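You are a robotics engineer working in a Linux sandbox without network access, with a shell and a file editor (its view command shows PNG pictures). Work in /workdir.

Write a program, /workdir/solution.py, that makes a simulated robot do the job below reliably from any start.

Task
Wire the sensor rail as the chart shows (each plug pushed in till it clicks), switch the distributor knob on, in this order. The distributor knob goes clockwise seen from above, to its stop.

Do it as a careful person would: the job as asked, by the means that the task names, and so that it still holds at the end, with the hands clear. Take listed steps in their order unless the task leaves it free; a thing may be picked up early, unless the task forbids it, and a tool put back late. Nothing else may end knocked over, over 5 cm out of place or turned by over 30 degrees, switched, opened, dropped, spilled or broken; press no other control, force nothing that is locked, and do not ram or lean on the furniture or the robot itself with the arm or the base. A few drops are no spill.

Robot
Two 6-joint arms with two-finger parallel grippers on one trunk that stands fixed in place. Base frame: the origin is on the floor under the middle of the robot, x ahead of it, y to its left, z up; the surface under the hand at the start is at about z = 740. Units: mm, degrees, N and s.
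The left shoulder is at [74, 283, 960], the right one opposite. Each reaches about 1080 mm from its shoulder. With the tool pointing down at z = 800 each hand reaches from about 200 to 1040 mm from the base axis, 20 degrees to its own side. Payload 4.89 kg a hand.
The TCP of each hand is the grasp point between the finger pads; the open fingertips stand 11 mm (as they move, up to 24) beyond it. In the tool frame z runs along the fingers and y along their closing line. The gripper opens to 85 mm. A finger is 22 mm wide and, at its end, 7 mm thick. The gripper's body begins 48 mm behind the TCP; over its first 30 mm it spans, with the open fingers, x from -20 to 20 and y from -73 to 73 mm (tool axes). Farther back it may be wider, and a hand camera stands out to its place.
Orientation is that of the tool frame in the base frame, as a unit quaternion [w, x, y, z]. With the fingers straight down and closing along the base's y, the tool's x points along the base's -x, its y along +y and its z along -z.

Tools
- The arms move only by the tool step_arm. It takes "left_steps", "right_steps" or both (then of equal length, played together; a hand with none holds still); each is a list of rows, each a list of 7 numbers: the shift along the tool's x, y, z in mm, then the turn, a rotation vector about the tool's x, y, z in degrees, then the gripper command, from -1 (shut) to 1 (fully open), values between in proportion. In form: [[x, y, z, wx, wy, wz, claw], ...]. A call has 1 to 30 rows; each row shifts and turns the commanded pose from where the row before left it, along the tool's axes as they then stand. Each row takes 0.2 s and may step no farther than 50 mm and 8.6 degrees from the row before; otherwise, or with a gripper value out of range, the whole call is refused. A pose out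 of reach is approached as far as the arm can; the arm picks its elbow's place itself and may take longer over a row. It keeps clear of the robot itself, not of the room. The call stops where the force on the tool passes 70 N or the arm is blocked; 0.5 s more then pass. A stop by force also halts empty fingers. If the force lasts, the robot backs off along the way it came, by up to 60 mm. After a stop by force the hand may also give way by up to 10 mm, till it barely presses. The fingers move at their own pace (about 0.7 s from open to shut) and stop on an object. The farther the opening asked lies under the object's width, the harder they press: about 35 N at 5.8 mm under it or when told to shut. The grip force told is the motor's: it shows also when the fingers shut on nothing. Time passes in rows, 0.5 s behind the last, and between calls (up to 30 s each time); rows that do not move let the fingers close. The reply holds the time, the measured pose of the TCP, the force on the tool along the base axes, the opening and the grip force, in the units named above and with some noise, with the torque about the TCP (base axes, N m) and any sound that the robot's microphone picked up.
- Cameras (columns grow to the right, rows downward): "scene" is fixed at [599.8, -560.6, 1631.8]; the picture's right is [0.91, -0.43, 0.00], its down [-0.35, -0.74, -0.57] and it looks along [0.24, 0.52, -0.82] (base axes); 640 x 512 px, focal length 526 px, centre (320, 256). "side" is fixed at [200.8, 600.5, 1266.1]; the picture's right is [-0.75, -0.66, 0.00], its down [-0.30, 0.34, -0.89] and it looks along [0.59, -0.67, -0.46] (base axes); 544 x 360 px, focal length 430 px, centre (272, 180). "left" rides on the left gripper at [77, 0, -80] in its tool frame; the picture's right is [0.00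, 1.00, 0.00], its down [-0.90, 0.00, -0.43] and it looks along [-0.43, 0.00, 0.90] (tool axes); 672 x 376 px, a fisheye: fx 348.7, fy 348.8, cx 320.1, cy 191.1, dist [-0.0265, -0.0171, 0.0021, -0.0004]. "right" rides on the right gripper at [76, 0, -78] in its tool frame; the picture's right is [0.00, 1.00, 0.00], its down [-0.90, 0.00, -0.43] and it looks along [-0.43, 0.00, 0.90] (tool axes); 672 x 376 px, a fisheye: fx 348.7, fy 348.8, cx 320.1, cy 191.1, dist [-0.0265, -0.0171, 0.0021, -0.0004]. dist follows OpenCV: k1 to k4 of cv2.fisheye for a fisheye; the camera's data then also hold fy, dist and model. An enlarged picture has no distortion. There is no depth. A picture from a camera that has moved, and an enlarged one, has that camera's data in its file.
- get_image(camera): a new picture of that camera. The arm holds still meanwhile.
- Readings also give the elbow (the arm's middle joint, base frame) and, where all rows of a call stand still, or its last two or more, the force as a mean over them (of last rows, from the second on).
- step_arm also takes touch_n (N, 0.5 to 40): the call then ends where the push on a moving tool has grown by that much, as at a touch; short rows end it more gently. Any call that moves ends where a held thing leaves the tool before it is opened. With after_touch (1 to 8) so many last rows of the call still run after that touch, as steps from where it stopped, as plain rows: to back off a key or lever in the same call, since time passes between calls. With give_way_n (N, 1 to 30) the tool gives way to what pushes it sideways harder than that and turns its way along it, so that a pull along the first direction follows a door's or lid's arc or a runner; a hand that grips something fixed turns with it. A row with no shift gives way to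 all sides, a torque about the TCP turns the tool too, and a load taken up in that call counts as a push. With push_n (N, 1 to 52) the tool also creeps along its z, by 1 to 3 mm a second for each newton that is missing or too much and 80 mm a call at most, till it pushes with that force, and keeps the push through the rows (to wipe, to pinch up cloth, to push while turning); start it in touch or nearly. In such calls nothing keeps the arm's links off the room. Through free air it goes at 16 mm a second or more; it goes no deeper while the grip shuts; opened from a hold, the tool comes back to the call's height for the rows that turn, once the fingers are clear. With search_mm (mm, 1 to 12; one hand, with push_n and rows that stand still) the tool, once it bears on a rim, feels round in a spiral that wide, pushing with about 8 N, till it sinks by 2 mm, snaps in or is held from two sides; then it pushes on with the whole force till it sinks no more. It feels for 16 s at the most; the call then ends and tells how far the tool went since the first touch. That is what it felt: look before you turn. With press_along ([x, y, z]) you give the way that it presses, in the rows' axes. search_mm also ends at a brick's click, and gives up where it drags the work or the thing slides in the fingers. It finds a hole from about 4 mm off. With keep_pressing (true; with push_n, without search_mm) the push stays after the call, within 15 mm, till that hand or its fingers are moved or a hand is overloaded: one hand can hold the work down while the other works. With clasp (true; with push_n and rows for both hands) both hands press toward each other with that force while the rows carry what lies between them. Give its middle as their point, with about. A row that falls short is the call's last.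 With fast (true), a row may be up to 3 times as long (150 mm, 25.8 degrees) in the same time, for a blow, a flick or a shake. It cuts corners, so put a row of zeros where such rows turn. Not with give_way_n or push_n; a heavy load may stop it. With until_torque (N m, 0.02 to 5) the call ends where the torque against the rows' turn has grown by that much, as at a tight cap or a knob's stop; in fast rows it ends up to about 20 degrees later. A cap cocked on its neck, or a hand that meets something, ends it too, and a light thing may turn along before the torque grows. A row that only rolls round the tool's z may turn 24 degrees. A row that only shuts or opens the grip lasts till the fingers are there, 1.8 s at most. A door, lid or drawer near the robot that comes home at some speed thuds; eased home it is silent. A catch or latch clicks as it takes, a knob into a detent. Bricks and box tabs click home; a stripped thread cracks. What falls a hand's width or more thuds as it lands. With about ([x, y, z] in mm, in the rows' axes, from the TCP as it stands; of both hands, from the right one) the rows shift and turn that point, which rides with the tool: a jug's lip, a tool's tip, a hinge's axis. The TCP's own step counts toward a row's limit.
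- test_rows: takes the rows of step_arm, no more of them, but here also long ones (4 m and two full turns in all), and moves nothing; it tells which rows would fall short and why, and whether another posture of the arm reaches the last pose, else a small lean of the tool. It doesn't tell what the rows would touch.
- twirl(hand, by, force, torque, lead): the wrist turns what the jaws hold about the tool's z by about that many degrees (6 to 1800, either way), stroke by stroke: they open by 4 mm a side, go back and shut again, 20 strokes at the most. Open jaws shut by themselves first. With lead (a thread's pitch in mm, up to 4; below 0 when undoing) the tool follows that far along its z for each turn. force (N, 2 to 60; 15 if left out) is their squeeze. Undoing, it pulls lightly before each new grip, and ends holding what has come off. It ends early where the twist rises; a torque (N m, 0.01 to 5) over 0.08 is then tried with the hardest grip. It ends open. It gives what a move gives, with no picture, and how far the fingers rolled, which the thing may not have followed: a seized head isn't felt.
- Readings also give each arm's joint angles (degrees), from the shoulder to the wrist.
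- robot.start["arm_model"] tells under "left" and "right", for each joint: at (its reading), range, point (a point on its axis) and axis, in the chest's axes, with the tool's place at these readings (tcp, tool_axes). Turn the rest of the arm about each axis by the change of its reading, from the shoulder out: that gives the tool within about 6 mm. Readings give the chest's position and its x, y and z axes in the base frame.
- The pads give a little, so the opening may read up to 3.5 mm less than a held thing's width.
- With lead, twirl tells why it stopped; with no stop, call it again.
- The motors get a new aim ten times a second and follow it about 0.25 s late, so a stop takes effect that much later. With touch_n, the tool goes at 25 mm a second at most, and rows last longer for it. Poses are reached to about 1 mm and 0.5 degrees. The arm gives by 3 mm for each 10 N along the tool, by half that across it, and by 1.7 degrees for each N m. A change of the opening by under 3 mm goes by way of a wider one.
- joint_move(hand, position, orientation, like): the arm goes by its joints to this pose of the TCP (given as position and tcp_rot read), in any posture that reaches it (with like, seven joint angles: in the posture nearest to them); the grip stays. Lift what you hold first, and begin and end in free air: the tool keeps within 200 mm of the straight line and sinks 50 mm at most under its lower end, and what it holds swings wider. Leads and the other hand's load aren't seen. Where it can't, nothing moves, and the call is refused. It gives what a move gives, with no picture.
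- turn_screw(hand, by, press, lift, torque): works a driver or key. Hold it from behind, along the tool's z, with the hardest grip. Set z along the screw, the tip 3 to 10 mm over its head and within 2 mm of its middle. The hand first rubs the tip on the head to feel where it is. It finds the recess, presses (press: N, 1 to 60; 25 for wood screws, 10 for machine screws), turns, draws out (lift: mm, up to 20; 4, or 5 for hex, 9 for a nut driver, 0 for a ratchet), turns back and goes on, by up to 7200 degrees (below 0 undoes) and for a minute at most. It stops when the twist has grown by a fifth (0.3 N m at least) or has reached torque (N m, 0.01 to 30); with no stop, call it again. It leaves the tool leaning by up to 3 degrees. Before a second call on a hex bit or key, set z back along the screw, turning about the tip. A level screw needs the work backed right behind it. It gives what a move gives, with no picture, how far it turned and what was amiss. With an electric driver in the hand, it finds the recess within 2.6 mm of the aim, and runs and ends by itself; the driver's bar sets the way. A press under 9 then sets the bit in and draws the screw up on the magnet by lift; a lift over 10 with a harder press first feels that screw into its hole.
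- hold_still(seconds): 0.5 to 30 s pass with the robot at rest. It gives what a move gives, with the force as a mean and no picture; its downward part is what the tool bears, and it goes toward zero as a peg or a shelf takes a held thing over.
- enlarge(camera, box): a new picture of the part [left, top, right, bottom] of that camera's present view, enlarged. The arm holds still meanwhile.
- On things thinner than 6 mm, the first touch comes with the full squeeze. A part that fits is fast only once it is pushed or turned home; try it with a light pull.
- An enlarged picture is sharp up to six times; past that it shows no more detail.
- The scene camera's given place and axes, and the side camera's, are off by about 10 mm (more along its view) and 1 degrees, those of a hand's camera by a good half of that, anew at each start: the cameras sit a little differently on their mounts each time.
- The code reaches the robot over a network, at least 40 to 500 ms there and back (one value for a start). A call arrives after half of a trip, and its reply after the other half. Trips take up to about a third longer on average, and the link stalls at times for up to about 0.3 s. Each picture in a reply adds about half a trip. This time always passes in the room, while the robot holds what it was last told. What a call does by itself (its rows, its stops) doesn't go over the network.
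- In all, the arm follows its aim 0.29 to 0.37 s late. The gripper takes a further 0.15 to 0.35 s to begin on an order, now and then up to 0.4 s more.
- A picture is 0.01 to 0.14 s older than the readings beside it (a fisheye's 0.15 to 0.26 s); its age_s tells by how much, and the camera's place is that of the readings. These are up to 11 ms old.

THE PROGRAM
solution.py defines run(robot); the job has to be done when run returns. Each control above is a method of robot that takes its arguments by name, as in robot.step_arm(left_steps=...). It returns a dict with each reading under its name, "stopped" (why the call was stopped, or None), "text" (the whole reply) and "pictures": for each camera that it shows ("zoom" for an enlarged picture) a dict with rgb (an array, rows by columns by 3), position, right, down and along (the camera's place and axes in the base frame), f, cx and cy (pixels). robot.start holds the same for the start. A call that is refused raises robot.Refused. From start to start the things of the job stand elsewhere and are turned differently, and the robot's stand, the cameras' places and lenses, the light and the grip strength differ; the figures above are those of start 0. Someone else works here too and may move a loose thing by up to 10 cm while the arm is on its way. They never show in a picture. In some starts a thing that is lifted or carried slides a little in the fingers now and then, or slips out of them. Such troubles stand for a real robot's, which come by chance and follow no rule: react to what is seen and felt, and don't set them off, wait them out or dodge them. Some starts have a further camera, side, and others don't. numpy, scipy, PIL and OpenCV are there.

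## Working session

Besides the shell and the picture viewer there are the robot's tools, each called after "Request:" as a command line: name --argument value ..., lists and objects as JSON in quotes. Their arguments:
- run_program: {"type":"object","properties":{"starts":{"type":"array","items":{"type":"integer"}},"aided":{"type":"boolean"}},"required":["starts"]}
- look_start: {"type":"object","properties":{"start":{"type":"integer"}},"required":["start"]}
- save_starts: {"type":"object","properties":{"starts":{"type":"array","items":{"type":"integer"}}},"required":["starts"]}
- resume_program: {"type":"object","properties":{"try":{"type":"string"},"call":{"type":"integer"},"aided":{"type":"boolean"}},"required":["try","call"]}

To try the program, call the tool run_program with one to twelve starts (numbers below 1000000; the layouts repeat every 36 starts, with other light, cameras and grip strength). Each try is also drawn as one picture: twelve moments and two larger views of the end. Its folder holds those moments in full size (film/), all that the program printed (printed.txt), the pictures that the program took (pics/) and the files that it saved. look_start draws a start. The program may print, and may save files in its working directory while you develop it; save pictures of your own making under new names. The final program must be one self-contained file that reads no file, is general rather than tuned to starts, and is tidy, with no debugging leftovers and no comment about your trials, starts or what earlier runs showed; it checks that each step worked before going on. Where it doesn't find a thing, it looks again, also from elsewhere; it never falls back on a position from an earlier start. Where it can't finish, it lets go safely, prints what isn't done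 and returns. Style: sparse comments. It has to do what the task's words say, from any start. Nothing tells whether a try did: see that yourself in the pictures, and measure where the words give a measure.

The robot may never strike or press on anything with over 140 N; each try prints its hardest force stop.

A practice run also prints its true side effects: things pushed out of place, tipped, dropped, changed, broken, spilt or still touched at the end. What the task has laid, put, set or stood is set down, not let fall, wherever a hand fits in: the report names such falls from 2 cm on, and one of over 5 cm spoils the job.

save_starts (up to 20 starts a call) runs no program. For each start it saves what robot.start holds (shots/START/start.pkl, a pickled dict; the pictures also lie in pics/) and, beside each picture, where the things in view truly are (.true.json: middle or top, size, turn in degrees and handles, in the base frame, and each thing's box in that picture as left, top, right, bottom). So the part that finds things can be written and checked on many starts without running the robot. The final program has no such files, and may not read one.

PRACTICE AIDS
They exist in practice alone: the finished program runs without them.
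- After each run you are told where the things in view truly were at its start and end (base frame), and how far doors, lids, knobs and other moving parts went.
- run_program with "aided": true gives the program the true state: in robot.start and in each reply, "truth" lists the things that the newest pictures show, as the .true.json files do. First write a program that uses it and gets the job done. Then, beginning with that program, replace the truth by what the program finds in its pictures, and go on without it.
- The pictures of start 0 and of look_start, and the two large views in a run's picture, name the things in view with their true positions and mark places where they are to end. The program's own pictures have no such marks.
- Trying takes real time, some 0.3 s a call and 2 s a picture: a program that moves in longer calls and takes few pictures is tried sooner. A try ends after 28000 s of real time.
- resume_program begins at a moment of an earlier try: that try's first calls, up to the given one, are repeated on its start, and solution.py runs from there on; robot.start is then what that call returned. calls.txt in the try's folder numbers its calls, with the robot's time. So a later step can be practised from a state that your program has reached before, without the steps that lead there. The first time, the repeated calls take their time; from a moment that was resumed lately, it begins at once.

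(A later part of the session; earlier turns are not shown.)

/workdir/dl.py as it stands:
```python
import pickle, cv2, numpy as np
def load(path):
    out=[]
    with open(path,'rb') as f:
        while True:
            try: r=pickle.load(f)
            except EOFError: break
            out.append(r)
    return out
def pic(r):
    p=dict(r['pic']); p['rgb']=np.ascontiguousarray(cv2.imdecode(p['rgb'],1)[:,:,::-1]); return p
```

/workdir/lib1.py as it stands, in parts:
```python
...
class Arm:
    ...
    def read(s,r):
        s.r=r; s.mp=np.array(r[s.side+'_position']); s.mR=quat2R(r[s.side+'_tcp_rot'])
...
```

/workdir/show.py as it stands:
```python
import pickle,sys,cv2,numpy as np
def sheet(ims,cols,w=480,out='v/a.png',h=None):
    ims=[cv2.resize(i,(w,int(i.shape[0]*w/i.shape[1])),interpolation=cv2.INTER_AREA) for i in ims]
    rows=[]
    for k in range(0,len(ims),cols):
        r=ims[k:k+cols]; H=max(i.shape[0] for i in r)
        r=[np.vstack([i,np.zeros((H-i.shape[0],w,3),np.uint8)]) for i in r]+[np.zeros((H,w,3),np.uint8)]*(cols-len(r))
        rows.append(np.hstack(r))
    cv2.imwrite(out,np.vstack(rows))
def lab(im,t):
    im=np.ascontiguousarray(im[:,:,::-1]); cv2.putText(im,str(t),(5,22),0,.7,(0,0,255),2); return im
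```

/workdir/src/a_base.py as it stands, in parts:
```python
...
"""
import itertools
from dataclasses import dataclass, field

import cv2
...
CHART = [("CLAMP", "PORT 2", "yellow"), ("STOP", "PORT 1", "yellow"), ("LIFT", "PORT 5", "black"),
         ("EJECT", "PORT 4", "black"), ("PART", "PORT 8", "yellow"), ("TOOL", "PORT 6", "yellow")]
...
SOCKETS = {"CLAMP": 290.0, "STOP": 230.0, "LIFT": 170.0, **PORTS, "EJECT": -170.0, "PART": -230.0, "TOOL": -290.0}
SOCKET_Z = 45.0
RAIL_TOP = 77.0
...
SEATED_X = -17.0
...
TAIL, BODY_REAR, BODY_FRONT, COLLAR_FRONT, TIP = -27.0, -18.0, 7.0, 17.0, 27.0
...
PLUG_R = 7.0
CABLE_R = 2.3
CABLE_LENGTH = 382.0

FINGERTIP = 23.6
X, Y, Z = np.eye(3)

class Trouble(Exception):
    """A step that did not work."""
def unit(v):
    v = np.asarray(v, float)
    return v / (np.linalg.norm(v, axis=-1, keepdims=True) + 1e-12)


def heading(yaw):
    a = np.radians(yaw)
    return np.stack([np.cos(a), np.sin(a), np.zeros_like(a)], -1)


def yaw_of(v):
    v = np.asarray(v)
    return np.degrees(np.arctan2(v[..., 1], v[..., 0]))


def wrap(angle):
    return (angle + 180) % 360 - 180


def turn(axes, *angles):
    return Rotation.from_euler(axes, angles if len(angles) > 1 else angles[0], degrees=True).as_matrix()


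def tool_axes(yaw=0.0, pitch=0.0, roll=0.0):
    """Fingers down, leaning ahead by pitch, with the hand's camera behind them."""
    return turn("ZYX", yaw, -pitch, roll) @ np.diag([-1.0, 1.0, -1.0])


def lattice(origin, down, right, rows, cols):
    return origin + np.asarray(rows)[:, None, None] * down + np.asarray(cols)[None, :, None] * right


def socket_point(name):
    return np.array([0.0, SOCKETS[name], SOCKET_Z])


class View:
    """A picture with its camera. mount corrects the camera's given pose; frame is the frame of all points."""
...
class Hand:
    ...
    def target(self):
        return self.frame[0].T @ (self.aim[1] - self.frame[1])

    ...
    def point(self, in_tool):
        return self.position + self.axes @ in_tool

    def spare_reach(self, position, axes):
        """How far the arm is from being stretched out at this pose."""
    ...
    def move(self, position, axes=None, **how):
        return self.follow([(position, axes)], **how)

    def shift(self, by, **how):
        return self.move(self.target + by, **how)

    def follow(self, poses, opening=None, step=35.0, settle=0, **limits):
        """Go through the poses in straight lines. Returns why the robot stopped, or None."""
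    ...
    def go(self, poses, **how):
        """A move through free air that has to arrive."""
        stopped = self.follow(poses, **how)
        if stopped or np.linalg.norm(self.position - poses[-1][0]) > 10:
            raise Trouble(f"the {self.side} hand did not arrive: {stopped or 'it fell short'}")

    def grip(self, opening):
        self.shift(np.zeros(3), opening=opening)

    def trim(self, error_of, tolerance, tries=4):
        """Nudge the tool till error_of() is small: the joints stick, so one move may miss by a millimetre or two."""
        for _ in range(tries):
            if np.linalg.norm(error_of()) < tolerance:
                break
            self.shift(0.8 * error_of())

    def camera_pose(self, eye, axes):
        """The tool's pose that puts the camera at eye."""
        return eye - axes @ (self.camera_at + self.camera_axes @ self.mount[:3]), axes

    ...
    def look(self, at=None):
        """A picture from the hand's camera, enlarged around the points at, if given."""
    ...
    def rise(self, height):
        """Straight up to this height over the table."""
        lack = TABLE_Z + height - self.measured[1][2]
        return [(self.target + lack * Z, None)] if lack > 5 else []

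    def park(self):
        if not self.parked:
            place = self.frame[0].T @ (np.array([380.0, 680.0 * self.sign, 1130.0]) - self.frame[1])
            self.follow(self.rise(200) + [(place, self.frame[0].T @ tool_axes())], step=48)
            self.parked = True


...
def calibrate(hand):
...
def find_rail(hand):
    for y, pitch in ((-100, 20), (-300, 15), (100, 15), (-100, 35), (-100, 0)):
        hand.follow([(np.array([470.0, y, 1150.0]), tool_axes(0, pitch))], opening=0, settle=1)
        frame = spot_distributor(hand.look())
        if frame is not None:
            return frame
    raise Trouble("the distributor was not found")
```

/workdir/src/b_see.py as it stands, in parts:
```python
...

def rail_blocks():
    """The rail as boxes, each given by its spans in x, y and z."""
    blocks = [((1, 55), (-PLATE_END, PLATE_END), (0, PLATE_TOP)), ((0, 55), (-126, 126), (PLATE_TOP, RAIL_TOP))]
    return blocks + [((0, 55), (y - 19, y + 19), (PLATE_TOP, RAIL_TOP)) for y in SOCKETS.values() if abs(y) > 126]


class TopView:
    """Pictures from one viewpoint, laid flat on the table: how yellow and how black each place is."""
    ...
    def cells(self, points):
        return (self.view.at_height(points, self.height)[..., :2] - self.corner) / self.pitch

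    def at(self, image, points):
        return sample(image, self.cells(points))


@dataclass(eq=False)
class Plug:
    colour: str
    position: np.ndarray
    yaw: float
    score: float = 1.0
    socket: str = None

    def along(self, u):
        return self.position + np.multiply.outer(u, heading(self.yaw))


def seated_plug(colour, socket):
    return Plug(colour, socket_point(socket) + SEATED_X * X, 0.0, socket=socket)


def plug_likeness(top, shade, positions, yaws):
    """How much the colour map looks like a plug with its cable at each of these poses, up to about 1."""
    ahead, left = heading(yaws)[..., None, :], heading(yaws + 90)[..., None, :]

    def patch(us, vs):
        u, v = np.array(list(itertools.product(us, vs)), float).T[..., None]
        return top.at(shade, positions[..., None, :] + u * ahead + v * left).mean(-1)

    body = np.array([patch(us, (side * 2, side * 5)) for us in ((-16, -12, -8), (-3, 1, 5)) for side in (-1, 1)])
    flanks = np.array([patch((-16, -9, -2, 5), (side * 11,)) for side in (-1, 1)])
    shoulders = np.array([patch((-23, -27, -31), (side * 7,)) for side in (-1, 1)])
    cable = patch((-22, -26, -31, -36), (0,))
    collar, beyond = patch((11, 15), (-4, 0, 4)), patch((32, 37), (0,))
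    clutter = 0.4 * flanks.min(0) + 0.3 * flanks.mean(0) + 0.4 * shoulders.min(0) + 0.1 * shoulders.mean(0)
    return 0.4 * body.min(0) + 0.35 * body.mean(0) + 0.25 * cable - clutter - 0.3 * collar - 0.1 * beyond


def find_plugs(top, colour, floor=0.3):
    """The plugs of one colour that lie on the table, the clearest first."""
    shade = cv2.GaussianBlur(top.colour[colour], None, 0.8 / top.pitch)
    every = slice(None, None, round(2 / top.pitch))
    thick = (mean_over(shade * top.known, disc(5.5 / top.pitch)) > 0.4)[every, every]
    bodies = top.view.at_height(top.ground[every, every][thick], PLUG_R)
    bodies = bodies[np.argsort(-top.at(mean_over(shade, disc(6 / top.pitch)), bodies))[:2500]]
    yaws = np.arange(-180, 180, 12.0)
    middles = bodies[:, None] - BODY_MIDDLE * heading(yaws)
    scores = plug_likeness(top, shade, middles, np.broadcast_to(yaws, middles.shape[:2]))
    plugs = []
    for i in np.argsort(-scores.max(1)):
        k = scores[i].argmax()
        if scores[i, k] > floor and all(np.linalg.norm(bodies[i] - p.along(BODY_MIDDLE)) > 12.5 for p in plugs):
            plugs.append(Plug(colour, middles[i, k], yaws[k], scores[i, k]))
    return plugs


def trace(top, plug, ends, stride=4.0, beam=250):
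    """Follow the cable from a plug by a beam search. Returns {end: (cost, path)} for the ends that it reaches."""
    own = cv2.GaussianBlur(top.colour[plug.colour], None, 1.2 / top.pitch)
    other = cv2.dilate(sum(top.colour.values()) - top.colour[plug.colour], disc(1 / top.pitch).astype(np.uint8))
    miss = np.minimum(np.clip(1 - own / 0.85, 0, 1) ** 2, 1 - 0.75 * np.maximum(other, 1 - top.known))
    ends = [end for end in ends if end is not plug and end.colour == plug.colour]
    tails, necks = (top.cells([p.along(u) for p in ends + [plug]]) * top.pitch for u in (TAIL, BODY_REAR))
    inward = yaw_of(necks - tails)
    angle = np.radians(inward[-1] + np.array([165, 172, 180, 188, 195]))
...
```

```bash
cd /workdir; python - <<'E'
s=open('/workdir/src/b_see.py').read()
old=s[s.index("        if scores[i, k] > floor and all("):s.index("def trace(")]
new='''        if scores[i, k] < floor or len(plugs) == most:
            break
        if all(distance_to(bodies[i], p.along(np.arange(TAIL - 8, TIP, 2))) > 10 for p in plugs):
            plugs.append(Plug(colour, middles[i, k], yaws[k], scores[i, k]))
    return plugs


'''
s=s.replace(old,new).replace("def find_plugs(top, colour, floor=0.3):","def find_plugs(top, colour, most, floor=0.36):")
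s=s.replace('''def rail_blocks():''','''def distance_to(point, points):
    return np.linalg.norm(points - point, axis=-1).min()


def rail_blocks():''')
s+='''

@dataclass(eq=False)
class Lead:
    """Its ends are the left and the right plug as they lie once the cable is spread out without a crossing."""
    ends: tuple
    path: np.ndarray
    doubt: float = 0.0

    @property
    def colour(self):
        return self.ends[0].colour

    @property
    def loose(self):
        return [plug for plug in self.ends if plug.socket is None]

    def has(self, plug):
        return any(end.colour == plug.colour and np.linalg.norm(end.position - plug.position) < 9 for end in self.ends)


def find_leads(top, colour, count, seated, before):
    """Up to count leads of a colour. Plugs that still lie where they lay before are taken to keep their partners."""
    plugs = seated + find_plugs(top, colour, 2 * count - len(seated) + 3)
    options = {}
    for plug in plugs:
        for end, (cost, path) in trace(top, plug, plugs).items():
            cost += sum(20 * max(0.0, 0.8 - p.score) for p in (plug, end))
            owners = [next((lead for lead in before if lead.has(p)), None) for p in (plug, end)]
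            cost += -4 if owners[0] and owners[0] is owners[1] else 3 * sum(o is not None for o in owners)
            leftward = wrap(np.diff(yaw_of(np.diff(path, axis=0)))).sum() > 0
            lead = Lead((plug, end), path, cost) if leftward else Lead((end, plug), path[::-1], cost)
            pair = frozenset(lead.ends)
            if lead.loose and cost < (options[pair].doubt if pair in options else MOST_DOUBT):
                options[pair] = lead
    choices = (c for n in range(count + 1) for c in itertools.combinations(options.values(), n)
               if len({end for lead in c for end in lead.ends}) == 2 * n)
    return list(min(choices, key=lambda c: sum(lead.doubt - MOST_DOUBT * (3 - len(lead.loose)) for lead in c)))


def fit_plug(top, guess):
    """The pose of a plug in a close view, or None if it is no longer there."""
    near = [p for p in find_plugs(top, guess.colour, 6) if abs(wrap(p.yaw - guess.yaw)) < 40]
    plug = min(near, key=lambda p: np.linalg.norm(p.position - guess.position), default=None)
    if plug is None or np.linalg.norm(plug.position - guess.position) > 12:
        return None
    shade = cv2.GaussianBlur(top.colour[plug.colour], None, 0.7 / top.pitch)
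    length, width = np.arange(BODY_REAR + 3, BODY_FRONT - 2, 2), np.arange(-3.0, 4, 1.5)
    edges = [([(u, s * PLUG_R, 0) for u in length], s * Y) for s in (-1, 1)]
    edges += [([(BODY_FRONT, v, np.sqrt(PLUG_R ** 2 - v ** 2)) for v in width], X)] * 2

    def contrast(pose):
        middle, spin = np.array([*pose[:2], PLUG_R]), turn("z", pose[2])
        return -sum((top.at(shade, middle + (points - out) @ spin.T) - top.at(shade, middle + (points + out) @ spin.T)).mean()
                    for points, out in edges)

    starts = [np.array([*plug.along(u)[:2], plug.yaw + twist]) for u in (-2.0, 2.0) for twist in (-4, 4)]
    fits = [minimize(contrast, s, method="Nelder-Mead", options={"initial_simplex": s + [[0, 0, 0], [1, 0, 0], [0, 1, 0], [0, 0, 4]], "xatol": 0.05})
            for s in starts]
    x, y, yaw = min(fits, key=lambda fit: fit.fun).x
    return Plug(plug.colour, np.array([x, y, PLUG_R]), yaw, plug.score)
'''
open('/workdir/src/b_see.py','w').write(s)
s=open('/workdir/src/a_base.py').read()
s=s.replace("FINGERTIP = 23.6\n","MOST_DOUBT = 40.0\n\nFINGERTIP = 23.6\nGRASP_U = -5.0\n").replace("import itertools\nfrom dataclasses import dataclass, field","import itertools\nfrom dataclasses import dataclass, replace\nfrom functools import cache")
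open('/workdir/src/a_base.py','w').write(s)
E
cat > src/c_plan.py <<'E'


def grasp_pose(point, yaw, pitch):
    """The tool's pose with its fingertips on the table, on either side of the point."""
    axes = tool_axes(yaw, pitch)
    height = FINGERTIP * np.cos(np.radians(pitch)) + 11 * abs(np.sin(np.radians(pitch)))
    return point + axes[:, 2] * (height - point[2]) / axes[2, 2], axes


def gripper_gap(pose, opening, points):
    """How far each point is outside the gripper's outline, which takes in the room between the fingers."""
    x, y, z = ((points - pose[0]) @ pose[1]).T
    back = FINGERTIP - z
    half = opening / 2
    wide = np.interp(back, [6, 9, 38, 50, 95], [half + 6.5, half + 13.5, half + 13.5, half + 31, 68])
    deep = np.interp(back, [36, 40, 58, 62, 106, 110], [11, 14, 14, 20, 20, 56])
    return np.maximum(np.maximum(np.abs(y) - wide, np.abs(x) - deep), -back)


@cache
def rail_points():
    points = [np.stack(np.meshgrid(*(np.linspace(a, b, int(b - a) // 6 + 2) for a, b in spans)), -1).reshape(-1, 3)
              for spans in rail_blocks() + [((20, 50), (60, 90), (RAIL_TOP, 98))]]
    return np.concatenate(points)


@cache
def loop_points(wire):
    """Where the cable of a finished wire is expected to run."""
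    a, b = (socket_point(name) + (SEATED_X + TAIL) * X for name in wire[:2])
    t = np.linspace(0, 1, 110)[:, None]
    for bulge in range(100, 260, 3):
        curve = a + (b - a) * t ** 2 * (3 - 2 * t) - 3 * t * (1 - t) * bulge * X
        run = np.concatenate([[0], np.cumsum(np.linalg.norm(np.diff(curve, axis=0), axis=1))])
        if run[-1] > CABLE_LENGTH - 15:
            break
    curve[:, 2] = np.interp(np.minimum(run, run[-1] - run), [0, 30, 110, 140], [SOCKET_Z, 40, 8, CABLE_R])
    return curve


def plug_points(plug):
    return plug.along(np.arange(BODY_REAR, TIP - 5, 4))


def crowding(plug, plugs=(), cables=()):
    """How much the plugs and cables are in the way of taking this plug: 0 not at all, 1 or more altogether."""
    pose = grasp_pose(plug.along(GRASP_U), plug.yaw, 15)
    gaps = [gripper_gap(pose, 22, plug_points(other)).min() - PLUG_R for other in plugs]
    gaps += [gripper_gap(pose, 22, cable).min() - CABLE_R for cable in cables]
    return float(np.clip(0.6 - min(gaps, default=99) / 12, 0, 1.3))


def wire_sockets(wire):
    return sorted(wire[:2], key=lambda name: -SOCKETS[name])


def hindrance(plug, wire):
    """What a finished wire costs a plug that lies there before it."""
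    loop = loop_points(wire)
    inside = cv2.pointPolygonTest(np.float32([*loop[:, :2], (0, loop[-1, 1]), (0, loop[0, 1])]), plug.along(TAIL)[:2], False)
    return crowding(plug, [seated_plug(wire[2], name) for name in wire[:2]], [loop]) + 0.35 * (inside > 0)


def dragged(plug, to):
    """Where a plug ends when the other plug of its lead is carried to a place: the stiff cable takes it along."""
    x, y, z = plug.position
    x, y = np.clip(x, to[0] - 33, to[0] + 33), np.clip(y, to[1] - 240, to[1] + 240)
    moved = np.linalg.norm(plug.position - (x, y, z))
    return replace(plug, position=np.array([x, y, z]), yaw=plug.yaw * np.exp(-moved / 60))


@cache
def wiring_costs(ends, wire):
    """For starting with the left or the right plug: the cost as such, and the cost that each finished wire adds."""
    costs = []
    for k, socket in enumerate(wire_sockets(wire)):
        first, second, seated = ends[k], ends[1 - k], seated_plug(wire[2], socket)
        later = dragged(second, seated.position)
        apart = (seated.position[1] - later.position[1]) * (1 - 2 * k)
        plain = np.linalg.norm(first.position - seated.position) / 1500 + np.clip((70 - apart) / 35, 0, 1.5)
        plain += abs(later.position[1] - second.position[1]) / 250
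        track = np.linspace(second.position, later.along(TIP), 30)
        added = {}
        for done in CHART:
            loop = loop_points(done)
            snag = cKDTree(loop[loop[:, 2] < 18]).query(track)[0].min() < 15
            added[done] = hindrance(first, done) + max(hindrance(later, done), hindrance(second, done), 0.8 * snag)
        costs.append((plain, added))
    return costs


def best_order(leads, wires, awkward):
    """The cheapest way to lay the wires with these pairs of plugs: (cost, [(ends, which of them first, wire), ...])."""

    @cache
    def best(leads_left, wires_left):
        options = []
        for ends, wire in itertools.product(leads_left, wires_left):
            if ends[0].colour == wire[2]:
                rest, steps = best(leads_left - {ends}, wires_left - {wire})
                for k, (plain, added) in enumerate(wiring_costs(ends, wire)):
                    cost = plain + sum(extra for done, extra in added.items() if done not in wires_left)
                    cost += awkward(ends[k], wire_sockets(wire)[k], [p for other in leads_left for p in other])
                    options.append((cost + rest, [(ends, k, wire)] + steps))
        return min(options, key=lambda option: option[0], default=(0.0, []))

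    return best(frozenset(leads), frozenset(wires))
E
cat > src/d_job.py <<'E'


@dataclass
class Hold:
    """A plug in the fingers: its tip and its direction in the tool's frame."""
    colour: str
    tip: np.ndarray
    way: np.ndarray

    def pose(self, tip, yaw=0.0):
        """The tool's pose that holds the plug level, with its tip at a point."""
        axes = tool_axes(yaw, np.degrees(np.arctan2(self.way[2], -self.way[0])))
        return tip - axes @ self.tip, axes


class Job:
    def __init__(self, robot):
        self.robot = robot
        self.hands = [Hand(robot, "left"), Hand(robot, "right")]
        self.hand = self.hands[1]
        self.seated = {}
        self.leads = []
        self.switched = False

    def use(self, hand):
        for other in self.hands:
            if other is not hand:
                other.park()
        self.hand = hand
        return hand

    def prepare(self):
        frame = find_rail(self.use(self.hands[1]))
        for hand in self.hands[::-1]:
            hand.frame = frame
            calibrate(self.use(hand))
            frame = hand.frame

    @property
    def open_wires(self):
        return [wire for wire in CHART if not all(name in self.seated for name in wire[:2])]

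    def hands_near(self, point):
        """Both hands, the handier one for this place first."""
        side = (self.hand.frame[0] @ point + self.hand.frame[1])[1]
        return sorted(self.hands, key=lambda hand: -hand.sign * side - 120 * (hand is self.hand))

    def view_from(self, eye):
        hand = self.use(self.hands_near(eye)[0])
        poses = (hand.camera_pose(eye - lower * Z, tool_axes(0, -2)) for lower in range(0, 300, 20))
        pose = next(p for p in poses if hand.spare_reach(*p) > 10)
        hand.go(hand.rise(150) + [pose], opening=18, step=48, settle=1)
        bands = [np.array(band) + eye[1] for band in ((-620, -410, -200), (200, 410, 620), (-210, 0, 210))]
        views = [hand.look(lattice(np.zeros(3), X, Y, [-400, 40], band)) for band in bands if abs(band[1]) < 600]
        return TopView(views, (-420, 110), (-620, 620))

    def survey(self):
        """Find the leads that still have a loose plug, from as many viewpoints as it takes."""
        wires, found = self.open_wires, []
        for eye in ((-280, 0, 560), (-200, 330, 520), (-200, -330, 520), (-340, 0, 480)):
            top = self.view_from(np.array(eye, float))
            for colour in sorted({wire[2] for wire in wires}):
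                count = sum(wire[2] == colour for wire in wires)
                seated = [seated_plug(colour, n) for wire in wires for n in wire[:2] if self.seated.get(n) == colour]
                if sum(lead.colour == colour for lead in found) < count:
                    leads = find_leads(top, colour, count, seated, self.leads)
                    found += [lead for lead in leads if not any(known.has(p) for known in found for p in lead.ends)]
            if len(found) >= len(wires):
                break
        self.leads = found

    def choose_hand(self, plug, tip):
        """A hand and a pitch with which the plug can be taken and brought with its tip to a point, or None."""
        others = [seated_plug(colour, name) for name, colour in self.seated.items()]
        for pitch in (15, 20, 10, 25):
            grasp = grasp_pose(plug.along(GRASP_U), plug.yaw, pitch)
            if gripper_gap(grasp, 22, rail_points()).min() < 3:
                continue
            if any(gripper_gap(grasp, 22, plug_points(other)).min() < PLUG_R + 1 for other in others):
                continue
            end = grasp_pose(tip * [1, 1, 0] + (GRASP_U - TIP + 15) * X + PLUG_R * Z, 0, pitch)
            for hand in self.hands_near((plug.position + tip) / 2):
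                if min(hand.spare_reach(p + rise * Z, axes) for p, axes in (grasp, end) for rise in (0, 90)) > 12:
                    return hand, pitch
        return None

    def take(self, hand, guess, pitch):
        position, axes = grasp_pose(guess.along(GRASP_U), guess.yaw, pitch)
        self.use(hand).go(hand.rise(150) + [(position + 115 * Z - 25 * heading(guess.yaw), axes)], opening=26, step=48, settle=1)
        view = hand.look(lattice(guess.position, X, Y, [-45, 45], [-45, 45]))
        x, y, _ = guess.position
        plug = fit_plug(TopView([view], (x - 70, x + 70), (y - 70, y + 70), 0.5, PLUG_R), guess)
        if plug is None:
            raise Trouble("the plug is no longer where it was")
        position, axes = grasp_pose(plug.along(GRASP_U), plug.yaw, pitch)
        back = -axes[:, 2]
        hand.go([(position + 85 * back, axes), (position + 62 * back, axes)])
        hand.trim(lambda: position + 62 * back - hand.position, 1.5, 2)
        stopped = hand.shift(-56 * back, step=5, touch_n=10) or hand.shift(-9 * back, step=1, touch_n=4)
        if hand.position[2] > position[2] + 3.5:
            hand.shift(70 * back)
            raise Trouble(f"the fingers met something above the table: {stopped}")
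        hand.grip(0)
        if not 11.5 < hand.opening < 15.2:
            opening = hand.opening
            hand.grip(26)
            hand.shift(70 * back)
            raise Trouble(f"the fingers closed to {opening:.1f} mm, which is not a plug")
        tip, way = hand.axes.T @ (plug.along(TIP) - hand.position), hand.axes.T @ heading(plug.yaw)
        hold = Hold(plug.colour, tip * [1, 0, 1], unit(way * [1, 0, 1]))
        self.inspect(hand, hold)
        hand.go([(hand.target + 70 * back, None)], step=20)
        return hold

    def inspect(self, hand, hold):
        hand.look([hand.point(hold.tip + u * hold.way + v * Y) for u in (-62, 8) for v in (-20, 20)])

    def carry(self, hand, hold, tip):
        """Over everything else to a place above the tip's goal."""
        above, axes = hold.pose(tip * [1, 1, 0] + 85 * Z)
        ways = [(hand.target * [1, 1, 0] + above[2] * Z, None)]
        if hand.target[0] > -55:
            ways.append((ways[0][0] * [0, 1, 1] - 55 * X, None))
        hand.go(ways + [(above, axes)], step=22)
        if hand.opening < 11:
            raise Trouble("the plug slipped out of the fingers")

    def insert(self, hand, hold, socket):
        mouth = socket_point(socket)
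        self.carry(hand, hold, mouth - 10 * X)
        hand.go([hold.pose(mouth - 7 * X)], step=8, touch_n=12, settle=1)
        self.inspect(hand, hold)
        hand.trim(lambda: (mouth - hand.point(hold.tip)) * [0, 1, 1], 0.6)
        hand.heard = ""
        hand.shift(24 * X, step=1, touch_n=17)
        print("  insert", socket, (hand.point(hold.tip) - mouth).round(1), hand.heard)
        if "snap" not in hand.heard and hand.point(hold.tip)[0] < 4:
            hand.follow([], settle=3, push_n=18, search_mm=5, press_along=list(hand.axes.T @ X))
            print("  search", socket, (hand.point(hold.tip) - mouth).round(1), hand.heard, hand.reply["text"][-300:])
        if "snap" not in hand.heard:
            raise Trouble("no click")
        self.seated[socket] = hold.colour
        hand.move(hand.position, opening=18)
        hand.go([(hand.target - 60 * hand.axes[:, 2], None)], step=15)

    def put_down(self, hand, hold, spot):
        self.carry(hand, hold, spot.along(TIP))
        hand.follow([hold.pose(spot.along(TIP) + 8 * Z)], step=5, touch_n=8) or hand.shift(-11 * Z, step=1, touch_n=4)
        hand.grip(24)
        hand.go([(hand.target - 70 * hand.axes[:, 2], None)], step=20)

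    def plug_in(self, plug, socket):
        choice = self.choose_hand(plug, socket_point(socket))
        if choice is None:
            raise Trouble("no hand can take the plug")
        hand, pitch = choice
        hold = self.take(hand, plug, pitch)
        self.insert(hand, hold, socket)
        self.leads = [replace(lead, ends=tuple(seated_plug(p.colour, socket) if p is plug else p for p in lead.ends)) for lead in self.leads]

    def next_step(self):
        for lead in self.leads:
            for end in lead.ends:
                if end.socket:
                    wire = next(wire for wire in CHART if end.socket in wire)
                    return lead.loose[0], wire[1 - wire.index(end.socket)]
        reachable = cache(lambda plug, socket: self.choose_hand(plug, socket_point(socket)) is not None)
        near = cache(lambda plug, other: crowding(plug, [other]))
        awkward = lambda plug, socket, others: 5 * (not reachable(plug, socket)) + max(near(plug, o) for o in others if o is not plug)
        cost, steps = best_order([lead.ends for lead in self.leads], self.open_wires, awkward)
        ends, k, wire = steps[0]
        print("plan", round(cost, 2), [(w[0], int(e[k].position[1]), k) for e, k, w in steps])
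        return ends[k], wire_sockets(wire)[k]


def run(robot):
    job = Job(robot)
    job.prepare()
    fails = 0
    while job.open_wires and fails < 2:
        job.survey()
        try:
            job.plug_in(*job.next_step())
        except Trouble as trouble:
            print(trouble)
            fails += 1
            job.hand.grip(22)
            job.hand.shift(80 * Z)
    job.survey()
E
cat >> src/dev.py <<'E'

_survey = Job.survey
_vf = Job.view_from
_N = [0]
def _dev_vf(self, eye):
    self._top = _vf(self, eye); self._views = getattr(self, '_views', 0) + 1
    if self._views == 1: self._top0 = self._top
    return self._top
def _dev_survey(self):
    self._views = 0; before = self.leads
    _survey(self)
    top = self._top0
    im = np.ascontiguousarray((top.image * 170).clip(0, 255).astype(np.uint8)[..., ::-1])
    cv2.imwrite('raw%02d.jpg' % _N[0], im[::-1, ::-1])
    for l in self.leads:
        cv2.polylines(im, [top.cells(l.path)[:, ::-1].round().astype(np.int32)], False, (255, 0, 0), 1)
        for p, c in zip(l.ends, ((0, 0, 255), (0, 160, 0))):
            a, b = top.cells(p.along(np.array([-18., 27])))[:, ::-1].round().astype(int)
            cv2.arrowedLine(im, tuple(map(int, a)), tuple(map(int, b)), c, 1)
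    cv2.imwrite('top%02d.jpg' % _N[0], im[::-1, ::-1])
    with open('state.pkl', 'ab') as fh:
        pickle.dump(dict(n=_N[0], clock=self.hand.reply['clock'], seated=dict(self.seated), views=self._views,
            leads=[dict(doubt=l.doubt, path=l.path, ends=[vars(p) for p in l.ends]) for l in self.leads]), fh)
    print('S%d t=%.0f views %d leads %d/%d doubt' % (_N[0], self.hand.reply['clock'], self._views, len(self.leads), len(self.open_wires)), [int(l.doubt) for l in self.leads])
    _N[0] += 1
Job.view_from = _dev_vf; Job.survey = _dev_survey
E
cat > build.sh <<'E'
cd /workdir; cat src/a_base.py src/b_see.py src/c_plan.py src/d_job.py "$@" > solution.py; python -c "import ast;ast.parse(open('solution.py').read())"
E
chmod +x build.sh; ./build.sh src/dev.py
cat > t4.py <<'E'
from dl import *; from show import *
import time
exec(''.join(open(f'src/{n}.py').read() for n in ('a_base','b_see','c_plan','d_job')))
for s in (0,1,18,26):
    L=load(f'runs/008_start{s}/log.pkl')
    t=time.time()
    top=TopView([View(pic(r),r['mount'],r['frame']) for r in (L[-5],L[-3],L[-4])],(-420,90),(-600,600))
    leads=find_leads(top,'yellow',4,[],[])+find_leads(top,'black',2,[],[])
    print(s,[(int(l.ends[0].position[1]),int(l.ends[1].position[1]),int(l.doubt)) for l in leads],round(time.time()-t,1))
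    t=time.time()
    cost,steps=best_order([l.ends for l in leads],CHART,lambda *a:0)
    print(round(cost,2), [(w[0], int(e[k].position[1]), k) for e, k, w in steps],round(time.time()-t,1))
    p=leads[0].ends[0];x,y,_=p.position;t=time.time()
    q=fit_plug(TopView([View(pic(r),r['mount'],r['frame']) for r in (L[-5],L[-3],L[-4])],(x-70,x+70),(y-70,y+70),.5,7),p);print(p,q,time.time()-t)
E
python t4.py
```

```text
0 [(192, 136, 2), (-62, -126, 2), (-50, -99, 2), (358, 309, 2), (-254, -318, 7), (-5, 55, 19)] 5.8
4.88 [('STOP', 136, 1), ('LIFT', -5, 0), ('EJECT', -254, 0), ('CLAMP', 309, 1), ('PART', -99, 1), ('TOOL', -126, 1)] 0.7
Plug(colour='yellow', position=array([-137.76842362,  192.0801778 ,    7.        ]), yaw=np.float64(12.0), score=np.float32(0.9437024), socket=None) Plug(colour='yellow', position=array([-138.35118489,  192.86744227,    7.        ]), yaw=np.float64(15.618945027738498), score=np.float32(0.9615799), socket=None) 0.7143280506134033
1 [(240, 179, 2), (61, 0, 2), (-223, -273, 2), (402, 322, 39), (93, 31, 2), (-345, -390, 8)] 5.6
4.08 [('TOOL', -223, 0), ('STOP', 179, 1), ('PART', 0, 1), ('LIFT', 31, 1), ('CLAMP', 322, 1), ('EJECT', -390, 1)] 0.5
Plug(colour='yellow', position=array([-56.09250036, 240.66188021,   7.        ]), yaw=np.float64(0.0), score=np.float32(0.98409045), socket=None) Plug(colour='yellow', position=array([-58.00718031, 240.89653275,   7.        ]), yaw=np.float64(-1.1887414103984866), score=np.float32(0.9856866), socket=None) 0.49310803413391113
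18 [(187, 137, 2), (-137, -191, 2), (-6, -65, 2), (319, 259, 2), (23, -34, 5), (-266, -328, 5)] 6.0
6.53 [('CLAMP', 259, 1), ('STOP', 137, 1), ('PART', -137, 0), ('LIFT', 23, 0), ('TOOL', -65, 1), ('EJECT', -328, 1)] 0.8
Plug(colour='yellow', position=array([-132.73290328,  187.70771919,    7.        ]), yaw=np.float64(-36.0), score=np.float32(0.9676243), socket=None) Plug(colour='yellow', position=array([-133.44024049,  188.12495606,    7.        ]), yaw=np.float64(-40.576814815355235), score=np.float32(0.9863725), socket=None) 0.7864413261413574
26 [(-159, -221, 2), (221, 163, 3), (336, 282, 2), (-4, -66, 2), (102, 40, 7), (-305, -345, 16)] 6.1
5.23 [('PART', -221, 1), ('STOP', 163, 1), ('TOOL', -66, 1), ('LIFT', 40, 1), ('EJECT', -345, 1), ('CLAMP', 282, 1)] 0.8
Plug(colour='yellow', position=array([ -48.26005332, -159.95553168,    7.        ]), yaw=np.float64(12.0), score=np.float32(0.95555085), socket=None) Plug(colour='yellow', position=array([ -48.80110333, -160.57276342,    7.        ]), yaw=np.float64(9.464299278626164), score=np.float32(0.9301369), socket=None) 0.6540043354034424
```

Request:
run_program --starts '[0,26]' --aided true

```text
start 0: the program ran to its end; ended at 423 s after 196 calls; force stops 0; side effects: none; picture: runs/009_start0/film.png
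truly, at the start (base frame, mm): yellow lead middle [594.0, 86.0, 743.0]; yellow plug middle [701.0, 141.0, 747.0], turned -74.0 degrees; yellow plug middle [718.0, 84.0, 747.0], turned 92.0 degrees; yellow lead middle [645.0, -193.0, 744.0]; yellow plug middle [720.0, -102.0, 747.0], turned 125.0 degrees; yellow plug middle [765.0, -150.0, 747.0], turned 120.0 degrees; black lead middle [594.0, -36.0, 745.0]; black plug middle [704.0, 6.0, 747.0], turned -64.0 degrees; black plug middle [704.0, -57.0, 748.0], turned 107.0 degrees; black lead middle [649.0, -347.0, 743.0]; black plug middle [763.0, -306.0, 747.0], turned 74.0 degrees; black plug middle [769.0, -368.0, 747.0], turned -67.0 degrees; yellow lead middle [691.0, 352.0, 743.0]; yellow plug middle [804.0, 307.0, 747.0], turned 32.0 degrees; yellow plug middle [767.0, 257.0, 747.0], turned -109.0 degrees; yellow lead middle [554.0, -163.0, 743.0]
truly, at the end (base frame, mm): yellow lead middle [710.0, 119.0, 760.0]; yellow plug middle [823.0, 180.0, 785.0], turned -89.0 degrees; yellow plug middle [822.0, 54.0, 783.0], turned 16.0 degrees; yellow lead middle [664.0, -191.0, 745.0]; yellow plug middle [774.0, -142.0, 747.0], turned 101.0 degrees; yellow plug middle [773.0, -162.0, 747.0], turned 126.0 degrees; black lead middle [738.0, 25.0, 780.0]; black plug middle [823.0, -65.0, 785.0], turned 88.0 degrees; black plug middle [823.0, 119.0, 785.0], turned 104.0 degrees; black lead middle [724.0, -124.0, 788.0]; black plug middle [822.0, -36.0, 785.0], turned -56.0 degrees; black plug middle [821.0, -219.0, 785.0], turned 93.0 degrees; yellow lead middle [691.0, 352.0, 743.0]; yellow plug middle [804.0, 307.0, 747.0], turned 32.0 degrees; yellow plug middle [767.0, 257.0, 747.0], turned -109.0 degrees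; yellow lead middle [658.0, -84.0, 743.0]
S0 t=70 views 1 leads 6/6 doubt [8, 14, 2, 2, 3, 3]
plan 4.84 [('STOP', 134, 1), ('LIFT', -7, 0), ('EJECT', -256, 0), ('PART', -101, 1), ('CLAMP', 307, 1), ('TOOL', -126, 1)]
  insert PORT 1 [ 9.4 -0.2 -0. ] heard: snap
S1 t=112 views 1 leads 6/6 doubt [5, 9, 8, -1, -1, 0]
  insert STOP [ 9.6 -0.2 -0.1] heard: snap
S2 t=155 views 1 leads 5/5 doubt [6, 9, -1, 0, -2]
plan 4.75 [('LIFT', -7, 0), ('EJECT', -256, 0), ('CLAMP', 307, 1), ('PART', -101, 1), ('TOOL', -126, 1)]
  insert LIFT [10.2  0.1 -1.5] heard: snap
S3 t=195 views 1 leads 5/5 doubt [12, 4, -1, -1, 0]
  insert PORT 5 [12.8  0.1 -5.8] 
no click
S4 t=236 views 1 leads 5/5 doubt [15, 4, -1, -1, 0]
  insert PORT 5 [9.2 0.2 0.1] heard: snap
S5 t=275 views 1 leads 4/4 doubt [4, -1, -1, 0]
plan 4.61 [('EJECT', -256, 0), ('CLAMP', 307, 1), ('PART', -101, 1), ('TOOL', -126, 1)]
  insert PORT 4 [10.   0.5  0. ] heard: snap
S6 t=323 views 1 leads 4/4 doubt [8, -1, 3, 0]
  insert EJECT [10.2  0.3  0.1] heard: snap
S7 t=365 views 1 leads 3/3 doubt [-1, 0, 0]
plan 4.97 [('TOOL', -62, 0), ('CLAMP', 309, 1), ('PART', -108, 1)]
  insert PORT 6 [-8.3  0.4 -3.8] 
  search PORT 6 [-3.7 -0.1  1.8]   74.9, 137.5, 93.8, 14.4]
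right_elbow: [367.8, -328.0, 1235.6]
right joints allow a turn about the tool's z of: [160.0, -190.0]
the right tool went since the first touch: [4.7, -0.6, 5.5]
chest position: [-0.1, 0.0, 959.9]
chest axes: [[1.0, 0.0, 0.0002], [0.0, 1.0, -0.0001], [-0.0002, 0.0001, 1.0]]
no click
S8 t=422 views 1 leads 3/3 doubt [-1, 2, 3]

start 26: the program ran to its end; ended at 451 s after 228 calls; force stops 0; side effects: none; picture: runs/009_start26/film.png
truly, at the start (base frame, mm): yellow lead middle [744.0, -7.0, 744.0]; yellow plug middle [840.0, 69.0, 747.0], turned 114.0 degrees; yellow plug middle [864.0, 11.0, 747.0], turned 117.0 degrees; yellow lead middle [645.0, -201.0, 743.0]; yellow plug middle [759.0, -157.0, 747.0], turned 85.0 degrees; yellow plug middle [766.0, -218.0, 747.0], turned -70.0 degrees; black lead middle [726.0, -45.0, 744.0]; black plug middle [846.0, -49.0, 747.0], turned 157.0 degrees; black plug middle [831.0, -111.0, 747.0], turned 70.0 degrees; black lead middle [796.0, -549.0, 743.0]; black plug middle [870.0, -452.0, 747.0], turned 107.0 degrees; black plug middle [908.0, -501.0, 747.0], turned -34.0 degrees; yellow lead middle [636.0, 103.0, 743.0]; yellow plug middle [726.0, 186.0, 747.0], turned 54.0 degrees; yellow plug middle [755.0, 131.0, 747.0], turned -57.0 degrees; yellow lead middle [729.0, -361.0, 743.0]
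truly, at the end (base frame, mm): yellow lead middle [759.0, 17.0, 763.0]; yellow plug middle [873.0, 80.0, 785.0], turned 90.0 degrees; yellow plug middle [872.0, -45.0, 784.0], turned 30.0 degrees; yellow lead middle [773.0, -318.0, 769.0]; yellow plug middle [873.0, -195.0, 785.0], turned -90.0 degrees; yellow plug middle [873.0, -440.0, 785.0], turned -110.0 degrees; black lead middle [765.0, -71.0, 763.0]; black plug middle [873.0, 20.0, 785.0], turned 85.0 degrees; black plug middle [873.0, -165.0, 785.0], turned 91.0 degrees; black lead middle [796.0, -549.0, 743.0]; black plug middle [870.0, -452.0, 747.0], turned 107.0 degrees; black plug middle [908.0, -501.0, 747.0], turned -34.0 degrees; yellow lead middle [636.0, 103.0, 743.0]; yellow plug middle [726.0, 186.0, 747.0], turned 54.0 degrees; yellow plug middle [755.0, 131.0, 747.0], turned -57.0 degrees; yellow lead middle [759.0, -319.0, 762.0]
S0 t=68 views 1 leads 6/6 doubt [7, 15, 2, 2, 2, 2]
plan 5.26 [('PART', -221, 1), ('TOOL', -66, 1), ('STOP', 163, 1), ('LIFT', 40, 1), ('EJECT', -346, 1), ('CLAMP', 280, 1)]
  insert PART [11.5  0.2  0.1] heard: snap
S1 t=106 views 1 leads 6/6 doubt [4, 9, 8, 0, -1, -1]
  insert PORT 8 [ 9.8  0.1 -0.2] heard: snap
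S2 t=145 views 1 leads 5/5 doubt [5, 11, 0, -1, -1]
plan 6.21 [('STOP', 163, 1), ('TOOL', -66, 1), ('LIFT', 40, 1), ('EJECT', -305, 0), ('CLAMP', 280, 1)]
  insert PORT 1 [ 9.9  0.5 -0.9] heard: snap
S3 t=185 views 1 leads 5/5 doubt [10, 9, 9, -1, -1]
  insert STOP [ 9.8 -0.1  0.2] heard: snap
S4 t=232 views 1 leads 4/4 doubt [7, 10, -1, -1]
plan 3.58 [('TOOL', -66, 1), ('LIFT', 26, 0), ('EJECT', -346, 1), ('CLAMP', 282, 1)]
  insert TOOL [10.3  0.3 -0.1] heard: snap
S5 t=286 views 2 leads 4/4 doubt [2, 8, -1, 18]
  insert PORT 6 [ 9.6  0.4 -0.1] heard: snap
S6 t=339 views 2 leads 3/3 doubt [1, -1, 11]
plan 3.28 [('LIFT', 26, 0), ('EJECT', -362, 1), ('CLAMP', 280, 1)]
  insert LIFT [ 9.2 -0.1 -0.4] heard: snap
S7 t=395 views 2 leads 3/3 doubt [4, -1, 10]
  insert PORT 5 [10.3  0.2  0.2] heard: snap
S8 t=435 views 1 leads 2/2 doubt [15, -1]
plan 11.0 [('EJECT', -15, 1), ('CLAMP', 280, 1)]
no hand can take the plug
S9 t=443 views 1 leads 2/2 doubt [9, -1]
plan 11.0 [('EJECT', -15, 1), ('CLAMP', 280, 1)]
no hand can take the plug
S10 t=451 views 1 leads 2/2 doubt [10, -1]
```

```bash
cd /workdir; cat > tops.py <<'E'
import sys,glob
from show import *
d=sys.argv[1]; ks=[int(k) for k in sys.argv[2].split(',')] if len(sys.argv)>2 and sys.argv[2]!='all' else range(len(glob.glob(d+'/top*.jpg')))
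pre=sys.argv[4] if len(sys.argv)>4 else 'top'
ims=[lab(cv2.imread(f'{d}/{pre}{k:02d}.jpg')[50:480,120:1120,::-1],k) for k in ks]
cols=int(sys.argv[3]) if len(sys.argv)>3 else 2
sheet(ims,cols,w=min(1000,1800//cols))
E
python tops.py runs/009_start0 1,2,3,4,5,6,7,8; cp v/a.png v/b.png;  python tops.py runs/009_start26 1,2,3,4,5,6,7,8
```

```text
(no output)
```

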